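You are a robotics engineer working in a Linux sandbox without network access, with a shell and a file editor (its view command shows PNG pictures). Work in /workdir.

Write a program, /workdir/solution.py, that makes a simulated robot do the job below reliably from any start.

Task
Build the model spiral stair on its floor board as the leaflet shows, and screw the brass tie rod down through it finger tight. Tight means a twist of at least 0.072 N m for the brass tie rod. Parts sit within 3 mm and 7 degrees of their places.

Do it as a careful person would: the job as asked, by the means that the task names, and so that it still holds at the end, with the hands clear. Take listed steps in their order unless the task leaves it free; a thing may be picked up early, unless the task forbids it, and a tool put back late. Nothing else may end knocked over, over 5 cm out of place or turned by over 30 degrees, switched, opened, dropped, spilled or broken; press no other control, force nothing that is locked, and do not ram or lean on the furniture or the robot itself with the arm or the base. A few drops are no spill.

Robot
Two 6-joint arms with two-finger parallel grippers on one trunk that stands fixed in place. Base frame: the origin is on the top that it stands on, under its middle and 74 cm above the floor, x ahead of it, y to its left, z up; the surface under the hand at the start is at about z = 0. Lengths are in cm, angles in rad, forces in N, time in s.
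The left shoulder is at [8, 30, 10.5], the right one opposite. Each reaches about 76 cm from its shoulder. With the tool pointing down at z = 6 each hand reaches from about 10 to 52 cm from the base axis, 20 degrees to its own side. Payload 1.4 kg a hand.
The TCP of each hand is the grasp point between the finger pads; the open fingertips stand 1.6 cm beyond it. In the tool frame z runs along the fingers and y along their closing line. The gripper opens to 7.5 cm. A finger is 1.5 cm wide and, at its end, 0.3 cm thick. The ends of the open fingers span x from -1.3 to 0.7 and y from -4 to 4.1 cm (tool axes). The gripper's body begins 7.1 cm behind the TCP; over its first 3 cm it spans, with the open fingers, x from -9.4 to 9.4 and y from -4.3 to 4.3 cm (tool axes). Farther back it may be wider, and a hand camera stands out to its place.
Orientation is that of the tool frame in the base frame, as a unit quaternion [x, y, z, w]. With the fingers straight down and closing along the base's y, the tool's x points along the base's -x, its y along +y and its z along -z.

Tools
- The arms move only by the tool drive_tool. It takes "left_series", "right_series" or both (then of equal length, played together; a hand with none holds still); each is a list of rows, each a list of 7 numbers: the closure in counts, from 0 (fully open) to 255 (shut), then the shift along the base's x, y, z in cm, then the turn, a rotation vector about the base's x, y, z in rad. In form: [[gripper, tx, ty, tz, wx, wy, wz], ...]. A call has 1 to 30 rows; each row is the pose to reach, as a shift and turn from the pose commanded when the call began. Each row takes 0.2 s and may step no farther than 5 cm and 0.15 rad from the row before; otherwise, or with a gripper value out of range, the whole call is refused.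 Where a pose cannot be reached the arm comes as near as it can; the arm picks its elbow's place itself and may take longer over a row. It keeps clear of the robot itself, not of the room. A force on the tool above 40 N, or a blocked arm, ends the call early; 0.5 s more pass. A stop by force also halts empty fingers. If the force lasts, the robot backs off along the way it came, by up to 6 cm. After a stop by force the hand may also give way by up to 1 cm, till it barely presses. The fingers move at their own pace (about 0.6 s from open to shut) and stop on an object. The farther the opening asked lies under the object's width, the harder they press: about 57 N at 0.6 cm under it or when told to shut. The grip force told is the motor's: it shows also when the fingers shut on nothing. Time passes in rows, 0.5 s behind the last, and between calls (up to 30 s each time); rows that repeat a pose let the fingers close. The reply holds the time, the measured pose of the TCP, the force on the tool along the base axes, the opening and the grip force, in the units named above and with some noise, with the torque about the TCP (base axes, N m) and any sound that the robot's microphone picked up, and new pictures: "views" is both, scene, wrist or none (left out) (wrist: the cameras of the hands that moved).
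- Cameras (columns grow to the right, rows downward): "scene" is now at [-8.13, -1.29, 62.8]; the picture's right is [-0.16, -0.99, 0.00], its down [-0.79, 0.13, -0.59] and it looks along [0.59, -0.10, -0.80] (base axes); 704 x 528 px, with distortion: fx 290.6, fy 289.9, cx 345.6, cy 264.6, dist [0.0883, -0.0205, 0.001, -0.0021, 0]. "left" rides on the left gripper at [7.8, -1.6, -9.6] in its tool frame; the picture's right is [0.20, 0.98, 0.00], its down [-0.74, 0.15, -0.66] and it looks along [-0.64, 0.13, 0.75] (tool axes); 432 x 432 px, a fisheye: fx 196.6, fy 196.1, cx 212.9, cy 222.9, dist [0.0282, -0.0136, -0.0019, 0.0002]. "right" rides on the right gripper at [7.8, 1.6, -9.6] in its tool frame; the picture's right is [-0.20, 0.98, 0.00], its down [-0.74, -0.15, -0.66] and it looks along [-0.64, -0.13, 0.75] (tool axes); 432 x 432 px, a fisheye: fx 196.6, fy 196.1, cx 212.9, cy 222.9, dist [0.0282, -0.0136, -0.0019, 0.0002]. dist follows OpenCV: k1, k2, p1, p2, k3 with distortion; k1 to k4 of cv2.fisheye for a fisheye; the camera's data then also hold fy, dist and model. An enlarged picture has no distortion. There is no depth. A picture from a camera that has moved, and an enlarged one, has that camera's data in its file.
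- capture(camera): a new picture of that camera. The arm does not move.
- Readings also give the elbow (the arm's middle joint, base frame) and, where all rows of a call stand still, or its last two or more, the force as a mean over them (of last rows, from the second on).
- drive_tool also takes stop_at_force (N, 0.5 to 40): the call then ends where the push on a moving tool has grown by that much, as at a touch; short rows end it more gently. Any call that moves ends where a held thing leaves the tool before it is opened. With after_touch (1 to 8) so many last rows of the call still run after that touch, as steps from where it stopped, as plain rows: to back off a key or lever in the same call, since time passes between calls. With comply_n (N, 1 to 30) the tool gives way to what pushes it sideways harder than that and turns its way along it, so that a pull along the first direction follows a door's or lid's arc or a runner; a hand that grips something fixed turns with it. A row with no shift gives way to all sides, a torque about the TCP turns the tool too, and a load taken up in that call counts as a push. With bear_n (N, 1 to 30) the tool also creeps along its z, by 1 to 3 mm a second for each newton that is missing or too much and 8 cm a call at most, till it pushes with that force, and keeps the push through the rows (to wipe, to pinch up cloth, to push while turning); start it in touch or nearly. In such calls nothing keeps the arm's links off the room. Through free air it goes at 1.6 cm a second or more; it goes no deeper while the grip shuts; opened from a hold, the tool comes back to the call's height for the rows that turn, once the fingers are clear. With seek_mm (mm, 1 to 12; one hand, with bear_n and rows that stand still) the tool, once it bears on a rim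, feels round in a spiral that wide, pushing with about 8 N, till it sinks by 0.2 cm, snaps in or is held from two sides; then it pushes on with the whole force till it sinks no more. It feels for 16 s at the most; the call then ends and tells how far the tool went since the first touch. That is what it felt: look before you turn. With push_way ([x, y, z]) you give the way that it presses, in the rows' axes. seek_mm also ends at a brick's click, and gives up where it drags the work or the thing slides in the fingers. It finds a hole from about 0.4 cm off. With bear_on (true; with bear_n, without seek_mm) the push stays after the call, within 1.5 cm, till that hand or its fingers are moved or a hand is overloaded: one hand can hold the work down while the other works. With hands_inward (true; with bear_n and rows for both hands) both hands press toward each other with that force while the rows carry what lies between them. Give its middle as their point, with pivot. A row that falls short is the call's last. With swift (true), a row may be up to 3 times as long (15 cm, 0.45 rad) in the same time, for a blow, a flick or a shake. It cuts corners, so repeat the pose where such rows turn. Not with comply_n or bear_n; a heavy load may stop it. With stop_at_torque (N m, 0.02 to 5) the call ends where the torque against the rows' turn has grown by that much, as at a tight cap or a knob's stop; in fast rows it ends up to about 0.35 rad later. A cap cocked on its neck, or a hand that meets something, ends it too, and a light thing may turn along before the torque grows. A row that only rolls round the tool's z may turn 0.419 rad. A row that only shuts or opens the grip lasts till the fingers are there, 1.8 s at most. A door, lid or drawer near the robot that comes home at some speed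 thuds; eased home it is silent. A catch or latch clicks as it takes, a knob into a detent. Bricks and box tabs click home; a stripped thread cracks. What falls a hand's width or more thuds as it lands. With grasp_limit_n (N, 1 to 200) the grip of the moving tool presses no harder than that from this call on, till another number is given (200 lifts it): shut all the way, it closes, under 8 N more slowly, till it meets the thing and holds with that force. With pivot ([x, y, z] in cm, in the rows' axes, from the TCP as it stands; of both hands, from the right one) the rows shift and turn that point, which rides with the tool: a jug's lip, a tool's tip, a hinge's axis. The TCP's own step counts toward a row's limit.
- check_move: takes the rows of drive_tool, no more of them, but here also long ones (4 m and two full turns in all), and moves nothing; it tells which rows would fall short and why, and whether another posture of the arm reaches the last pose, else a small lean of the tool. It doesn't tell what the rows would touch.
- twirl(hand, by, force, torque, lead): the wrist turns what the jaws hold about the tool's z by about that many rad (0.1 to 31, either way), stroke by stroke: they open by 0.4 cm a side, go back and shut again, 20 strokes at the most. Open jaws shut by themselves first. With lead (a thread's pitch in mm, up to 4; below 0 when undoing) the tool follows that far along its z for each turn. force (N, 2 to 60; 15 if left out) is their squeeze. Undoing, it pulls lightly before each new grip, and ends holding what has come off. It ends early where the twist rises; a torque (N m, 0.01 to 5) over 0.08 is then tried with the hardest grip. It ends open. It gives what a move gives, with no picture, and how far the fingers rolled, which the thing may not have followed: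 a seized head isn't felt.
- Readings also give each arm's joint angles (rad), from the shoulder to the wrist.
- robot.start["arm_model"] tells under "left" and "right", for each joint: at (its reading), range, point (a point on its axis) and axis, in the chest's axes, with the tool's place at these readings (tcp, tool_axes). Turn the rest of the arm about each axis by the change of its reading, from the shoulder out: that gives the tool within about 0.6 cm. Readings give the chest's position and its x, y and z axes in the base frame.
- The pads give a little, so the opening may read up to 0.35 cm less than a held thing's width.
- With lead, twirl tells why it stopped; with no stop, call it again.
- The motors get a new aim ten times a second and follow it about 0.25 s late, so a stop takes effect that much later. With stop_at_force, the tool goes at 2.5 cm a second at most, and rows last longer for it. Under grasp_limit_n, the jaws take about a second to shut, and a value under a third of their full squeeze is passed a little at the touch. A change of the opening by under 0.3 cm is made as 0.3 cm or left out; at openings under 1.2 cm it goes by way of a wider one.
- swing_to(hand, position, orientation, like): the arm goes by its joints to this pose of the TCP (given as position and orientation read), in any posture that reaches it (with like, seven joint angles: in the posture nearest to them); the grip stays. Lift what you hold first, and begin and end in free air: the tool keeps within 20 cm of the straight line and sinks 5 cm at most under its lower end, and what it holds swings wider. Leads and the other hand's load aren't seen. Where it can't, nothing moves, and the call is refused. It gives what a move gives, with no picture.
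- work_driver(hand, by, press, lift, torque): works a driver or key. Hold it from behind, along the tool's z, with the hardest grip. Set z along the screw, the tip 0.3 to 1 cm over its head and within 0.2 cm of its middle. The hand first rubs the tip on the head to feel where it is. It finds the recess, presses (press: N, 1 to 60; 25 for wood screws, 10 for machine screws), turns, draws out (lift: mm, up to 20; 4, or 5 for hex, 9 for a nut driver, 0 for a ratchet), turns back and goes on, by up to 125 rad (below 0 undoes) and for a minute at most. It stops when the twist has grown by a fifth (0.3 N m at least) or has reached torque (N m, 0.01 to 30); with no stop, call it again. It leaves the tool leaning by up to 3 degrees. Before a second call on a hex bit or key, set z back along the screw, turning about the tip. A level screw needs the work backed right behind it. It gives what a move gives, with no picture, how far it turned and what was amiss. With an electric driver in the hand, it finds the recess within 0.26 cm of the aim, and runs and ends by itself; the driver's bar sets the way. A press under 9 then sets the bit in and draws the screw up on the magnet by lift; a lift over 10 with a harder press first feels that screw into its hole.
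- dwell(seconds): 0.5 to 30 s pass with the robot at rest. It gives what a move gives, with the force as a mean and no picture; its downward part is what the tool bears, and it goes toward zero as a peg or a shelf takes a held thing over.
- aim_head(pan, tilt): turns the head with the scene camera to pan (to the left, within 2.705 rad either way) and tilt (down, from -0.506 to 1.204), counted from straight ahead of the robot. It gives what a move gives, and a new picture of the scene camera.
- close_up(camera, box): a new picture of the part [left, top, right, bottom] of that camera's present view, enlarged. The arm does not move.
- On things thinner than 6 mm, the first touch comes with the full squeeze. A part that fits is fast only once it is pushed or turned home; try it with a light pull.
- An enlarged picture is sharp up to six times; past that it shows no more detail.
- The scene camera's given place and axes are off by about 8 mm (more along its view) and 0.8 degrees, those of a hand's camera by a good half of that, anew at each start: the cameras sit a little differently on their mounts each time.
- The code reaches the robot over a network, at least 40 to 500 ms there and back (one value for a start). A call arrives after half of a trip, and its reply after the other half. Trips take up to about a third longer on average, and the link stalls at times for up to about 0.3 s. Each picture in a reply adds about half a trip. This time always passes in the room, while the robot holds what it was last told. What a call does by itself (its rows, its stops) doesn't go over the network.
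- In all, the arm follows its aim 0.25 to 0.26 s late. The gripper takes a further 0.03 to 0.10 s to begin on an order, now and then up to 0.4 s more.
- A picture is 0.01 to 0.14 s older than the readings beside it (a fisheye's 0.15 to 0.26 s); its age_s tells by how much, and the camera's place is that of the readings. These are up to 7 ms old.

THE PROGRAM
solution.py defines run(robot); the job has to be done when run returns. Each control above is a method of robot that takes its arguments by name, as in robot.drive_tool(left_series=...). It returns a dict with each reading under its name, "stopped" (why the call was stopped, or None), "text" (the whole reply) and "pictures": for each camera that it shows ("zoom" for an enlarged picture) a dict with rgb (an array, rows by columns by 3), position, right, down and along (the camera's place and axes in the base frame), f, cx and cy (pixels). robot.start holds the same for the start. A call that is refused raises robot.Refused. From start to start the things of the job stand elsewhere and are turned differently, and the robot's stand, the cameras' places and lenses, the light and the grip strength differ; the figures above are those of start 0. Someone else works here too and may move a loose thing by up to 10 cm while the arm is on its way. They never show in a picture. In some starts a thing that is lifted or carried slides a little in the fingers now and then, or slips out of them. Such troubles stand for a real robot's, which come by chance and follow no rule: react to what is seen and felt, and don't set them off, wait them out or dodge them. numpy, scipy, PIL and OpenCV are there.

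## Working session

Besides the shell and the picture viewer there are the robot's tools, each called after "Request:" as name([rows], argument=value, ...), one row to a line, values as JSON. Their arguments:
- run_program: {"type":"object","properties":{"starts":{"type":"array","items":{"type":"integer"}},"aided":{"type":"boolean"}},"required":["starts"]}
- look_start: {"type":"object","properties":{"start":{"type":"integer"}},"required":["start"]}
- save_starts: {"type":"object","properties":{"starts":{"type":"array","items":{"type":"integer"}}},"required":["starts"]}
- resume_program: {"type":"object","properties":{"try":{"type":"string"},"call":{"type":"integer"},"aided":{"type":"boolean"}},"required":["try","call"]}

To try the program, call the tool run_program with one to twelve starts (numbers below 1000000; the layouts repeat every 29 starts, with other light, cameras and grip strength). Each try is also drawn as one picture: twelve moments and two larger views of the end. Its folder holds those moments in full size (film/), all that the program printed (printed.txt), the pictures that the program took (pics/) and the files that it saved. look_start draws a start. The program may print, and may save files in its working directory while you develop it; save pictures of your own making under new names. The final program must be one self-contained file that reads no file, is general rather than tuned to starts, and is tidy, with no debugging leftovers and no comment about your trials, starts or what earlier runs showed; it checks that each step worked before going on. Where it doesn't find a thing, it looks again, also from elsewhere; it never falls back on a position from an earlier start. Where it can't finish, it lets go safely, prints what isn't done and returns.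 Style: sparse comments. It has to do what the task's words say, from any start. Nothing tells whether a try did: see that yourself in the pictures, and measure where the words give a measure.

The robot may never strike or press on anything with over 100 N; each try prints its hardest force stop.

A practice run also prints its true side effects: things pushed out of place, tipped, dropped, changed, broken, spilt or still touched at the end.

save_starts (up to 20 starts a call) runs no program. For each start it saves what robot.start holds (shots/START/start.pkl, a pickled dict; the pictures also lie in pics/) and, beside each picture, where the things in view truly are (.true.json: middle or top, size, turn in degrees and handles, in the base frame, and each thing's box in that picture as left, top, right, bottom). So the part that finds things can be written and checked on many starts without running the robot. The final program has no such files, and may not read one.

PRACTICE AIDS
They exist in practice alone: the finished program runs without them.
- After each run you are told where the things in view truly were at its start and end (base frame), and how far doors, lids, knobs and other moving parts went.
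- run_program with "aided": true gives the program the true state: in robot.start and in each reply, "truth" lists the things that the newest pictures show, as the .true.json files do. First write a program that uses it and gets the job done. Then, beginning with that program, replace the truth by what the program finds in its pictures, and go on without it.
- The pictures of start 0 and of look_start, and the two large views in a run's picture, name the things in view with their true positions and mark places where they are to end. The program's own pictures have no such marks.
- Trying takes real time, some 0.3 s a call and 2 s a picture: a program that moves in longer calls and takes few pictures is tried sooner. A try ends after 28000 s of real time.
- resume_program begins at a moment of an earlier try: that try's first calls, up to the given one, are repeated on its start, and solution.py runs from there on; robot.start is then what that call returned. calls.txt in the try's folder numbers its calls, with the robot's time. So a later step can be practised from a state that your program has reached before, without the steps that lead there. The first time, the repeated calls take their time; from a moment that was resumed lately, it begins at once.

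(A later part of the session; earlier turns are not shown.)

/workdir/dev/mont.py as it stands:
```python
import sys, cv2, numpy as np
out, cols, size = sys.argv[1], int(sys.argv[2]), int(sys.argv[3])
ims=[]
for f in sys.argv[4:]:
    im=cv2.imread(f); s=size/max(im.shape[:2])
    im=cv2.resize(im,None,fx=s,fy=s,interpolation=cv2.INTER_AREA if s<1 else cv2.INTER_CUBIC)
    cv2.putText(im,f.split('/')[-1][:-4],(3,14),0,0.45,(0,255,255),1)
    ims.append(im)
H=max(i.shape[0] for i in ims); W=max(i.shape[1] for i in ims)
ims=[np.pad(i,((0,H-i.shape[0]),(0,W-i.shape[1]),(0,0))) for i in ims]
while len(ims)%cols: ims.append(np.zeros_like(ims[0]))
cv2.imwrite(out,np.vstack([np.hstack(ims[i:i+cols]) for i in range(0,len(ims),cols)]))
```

```bash
cd /workdir/runs/014_start0; python3 /workdir/dev/mont.py /tmp/w/m.jpg 2 700 d0026_far.jpg d0042_far.jpg d0042_watch.jpg d0057_far.jpg;  python3 /workdir/dev/mont.py /tmp/w/m2.jpg 1 1500 d0041_sightrod.jpg
```

```text
(no output)
```

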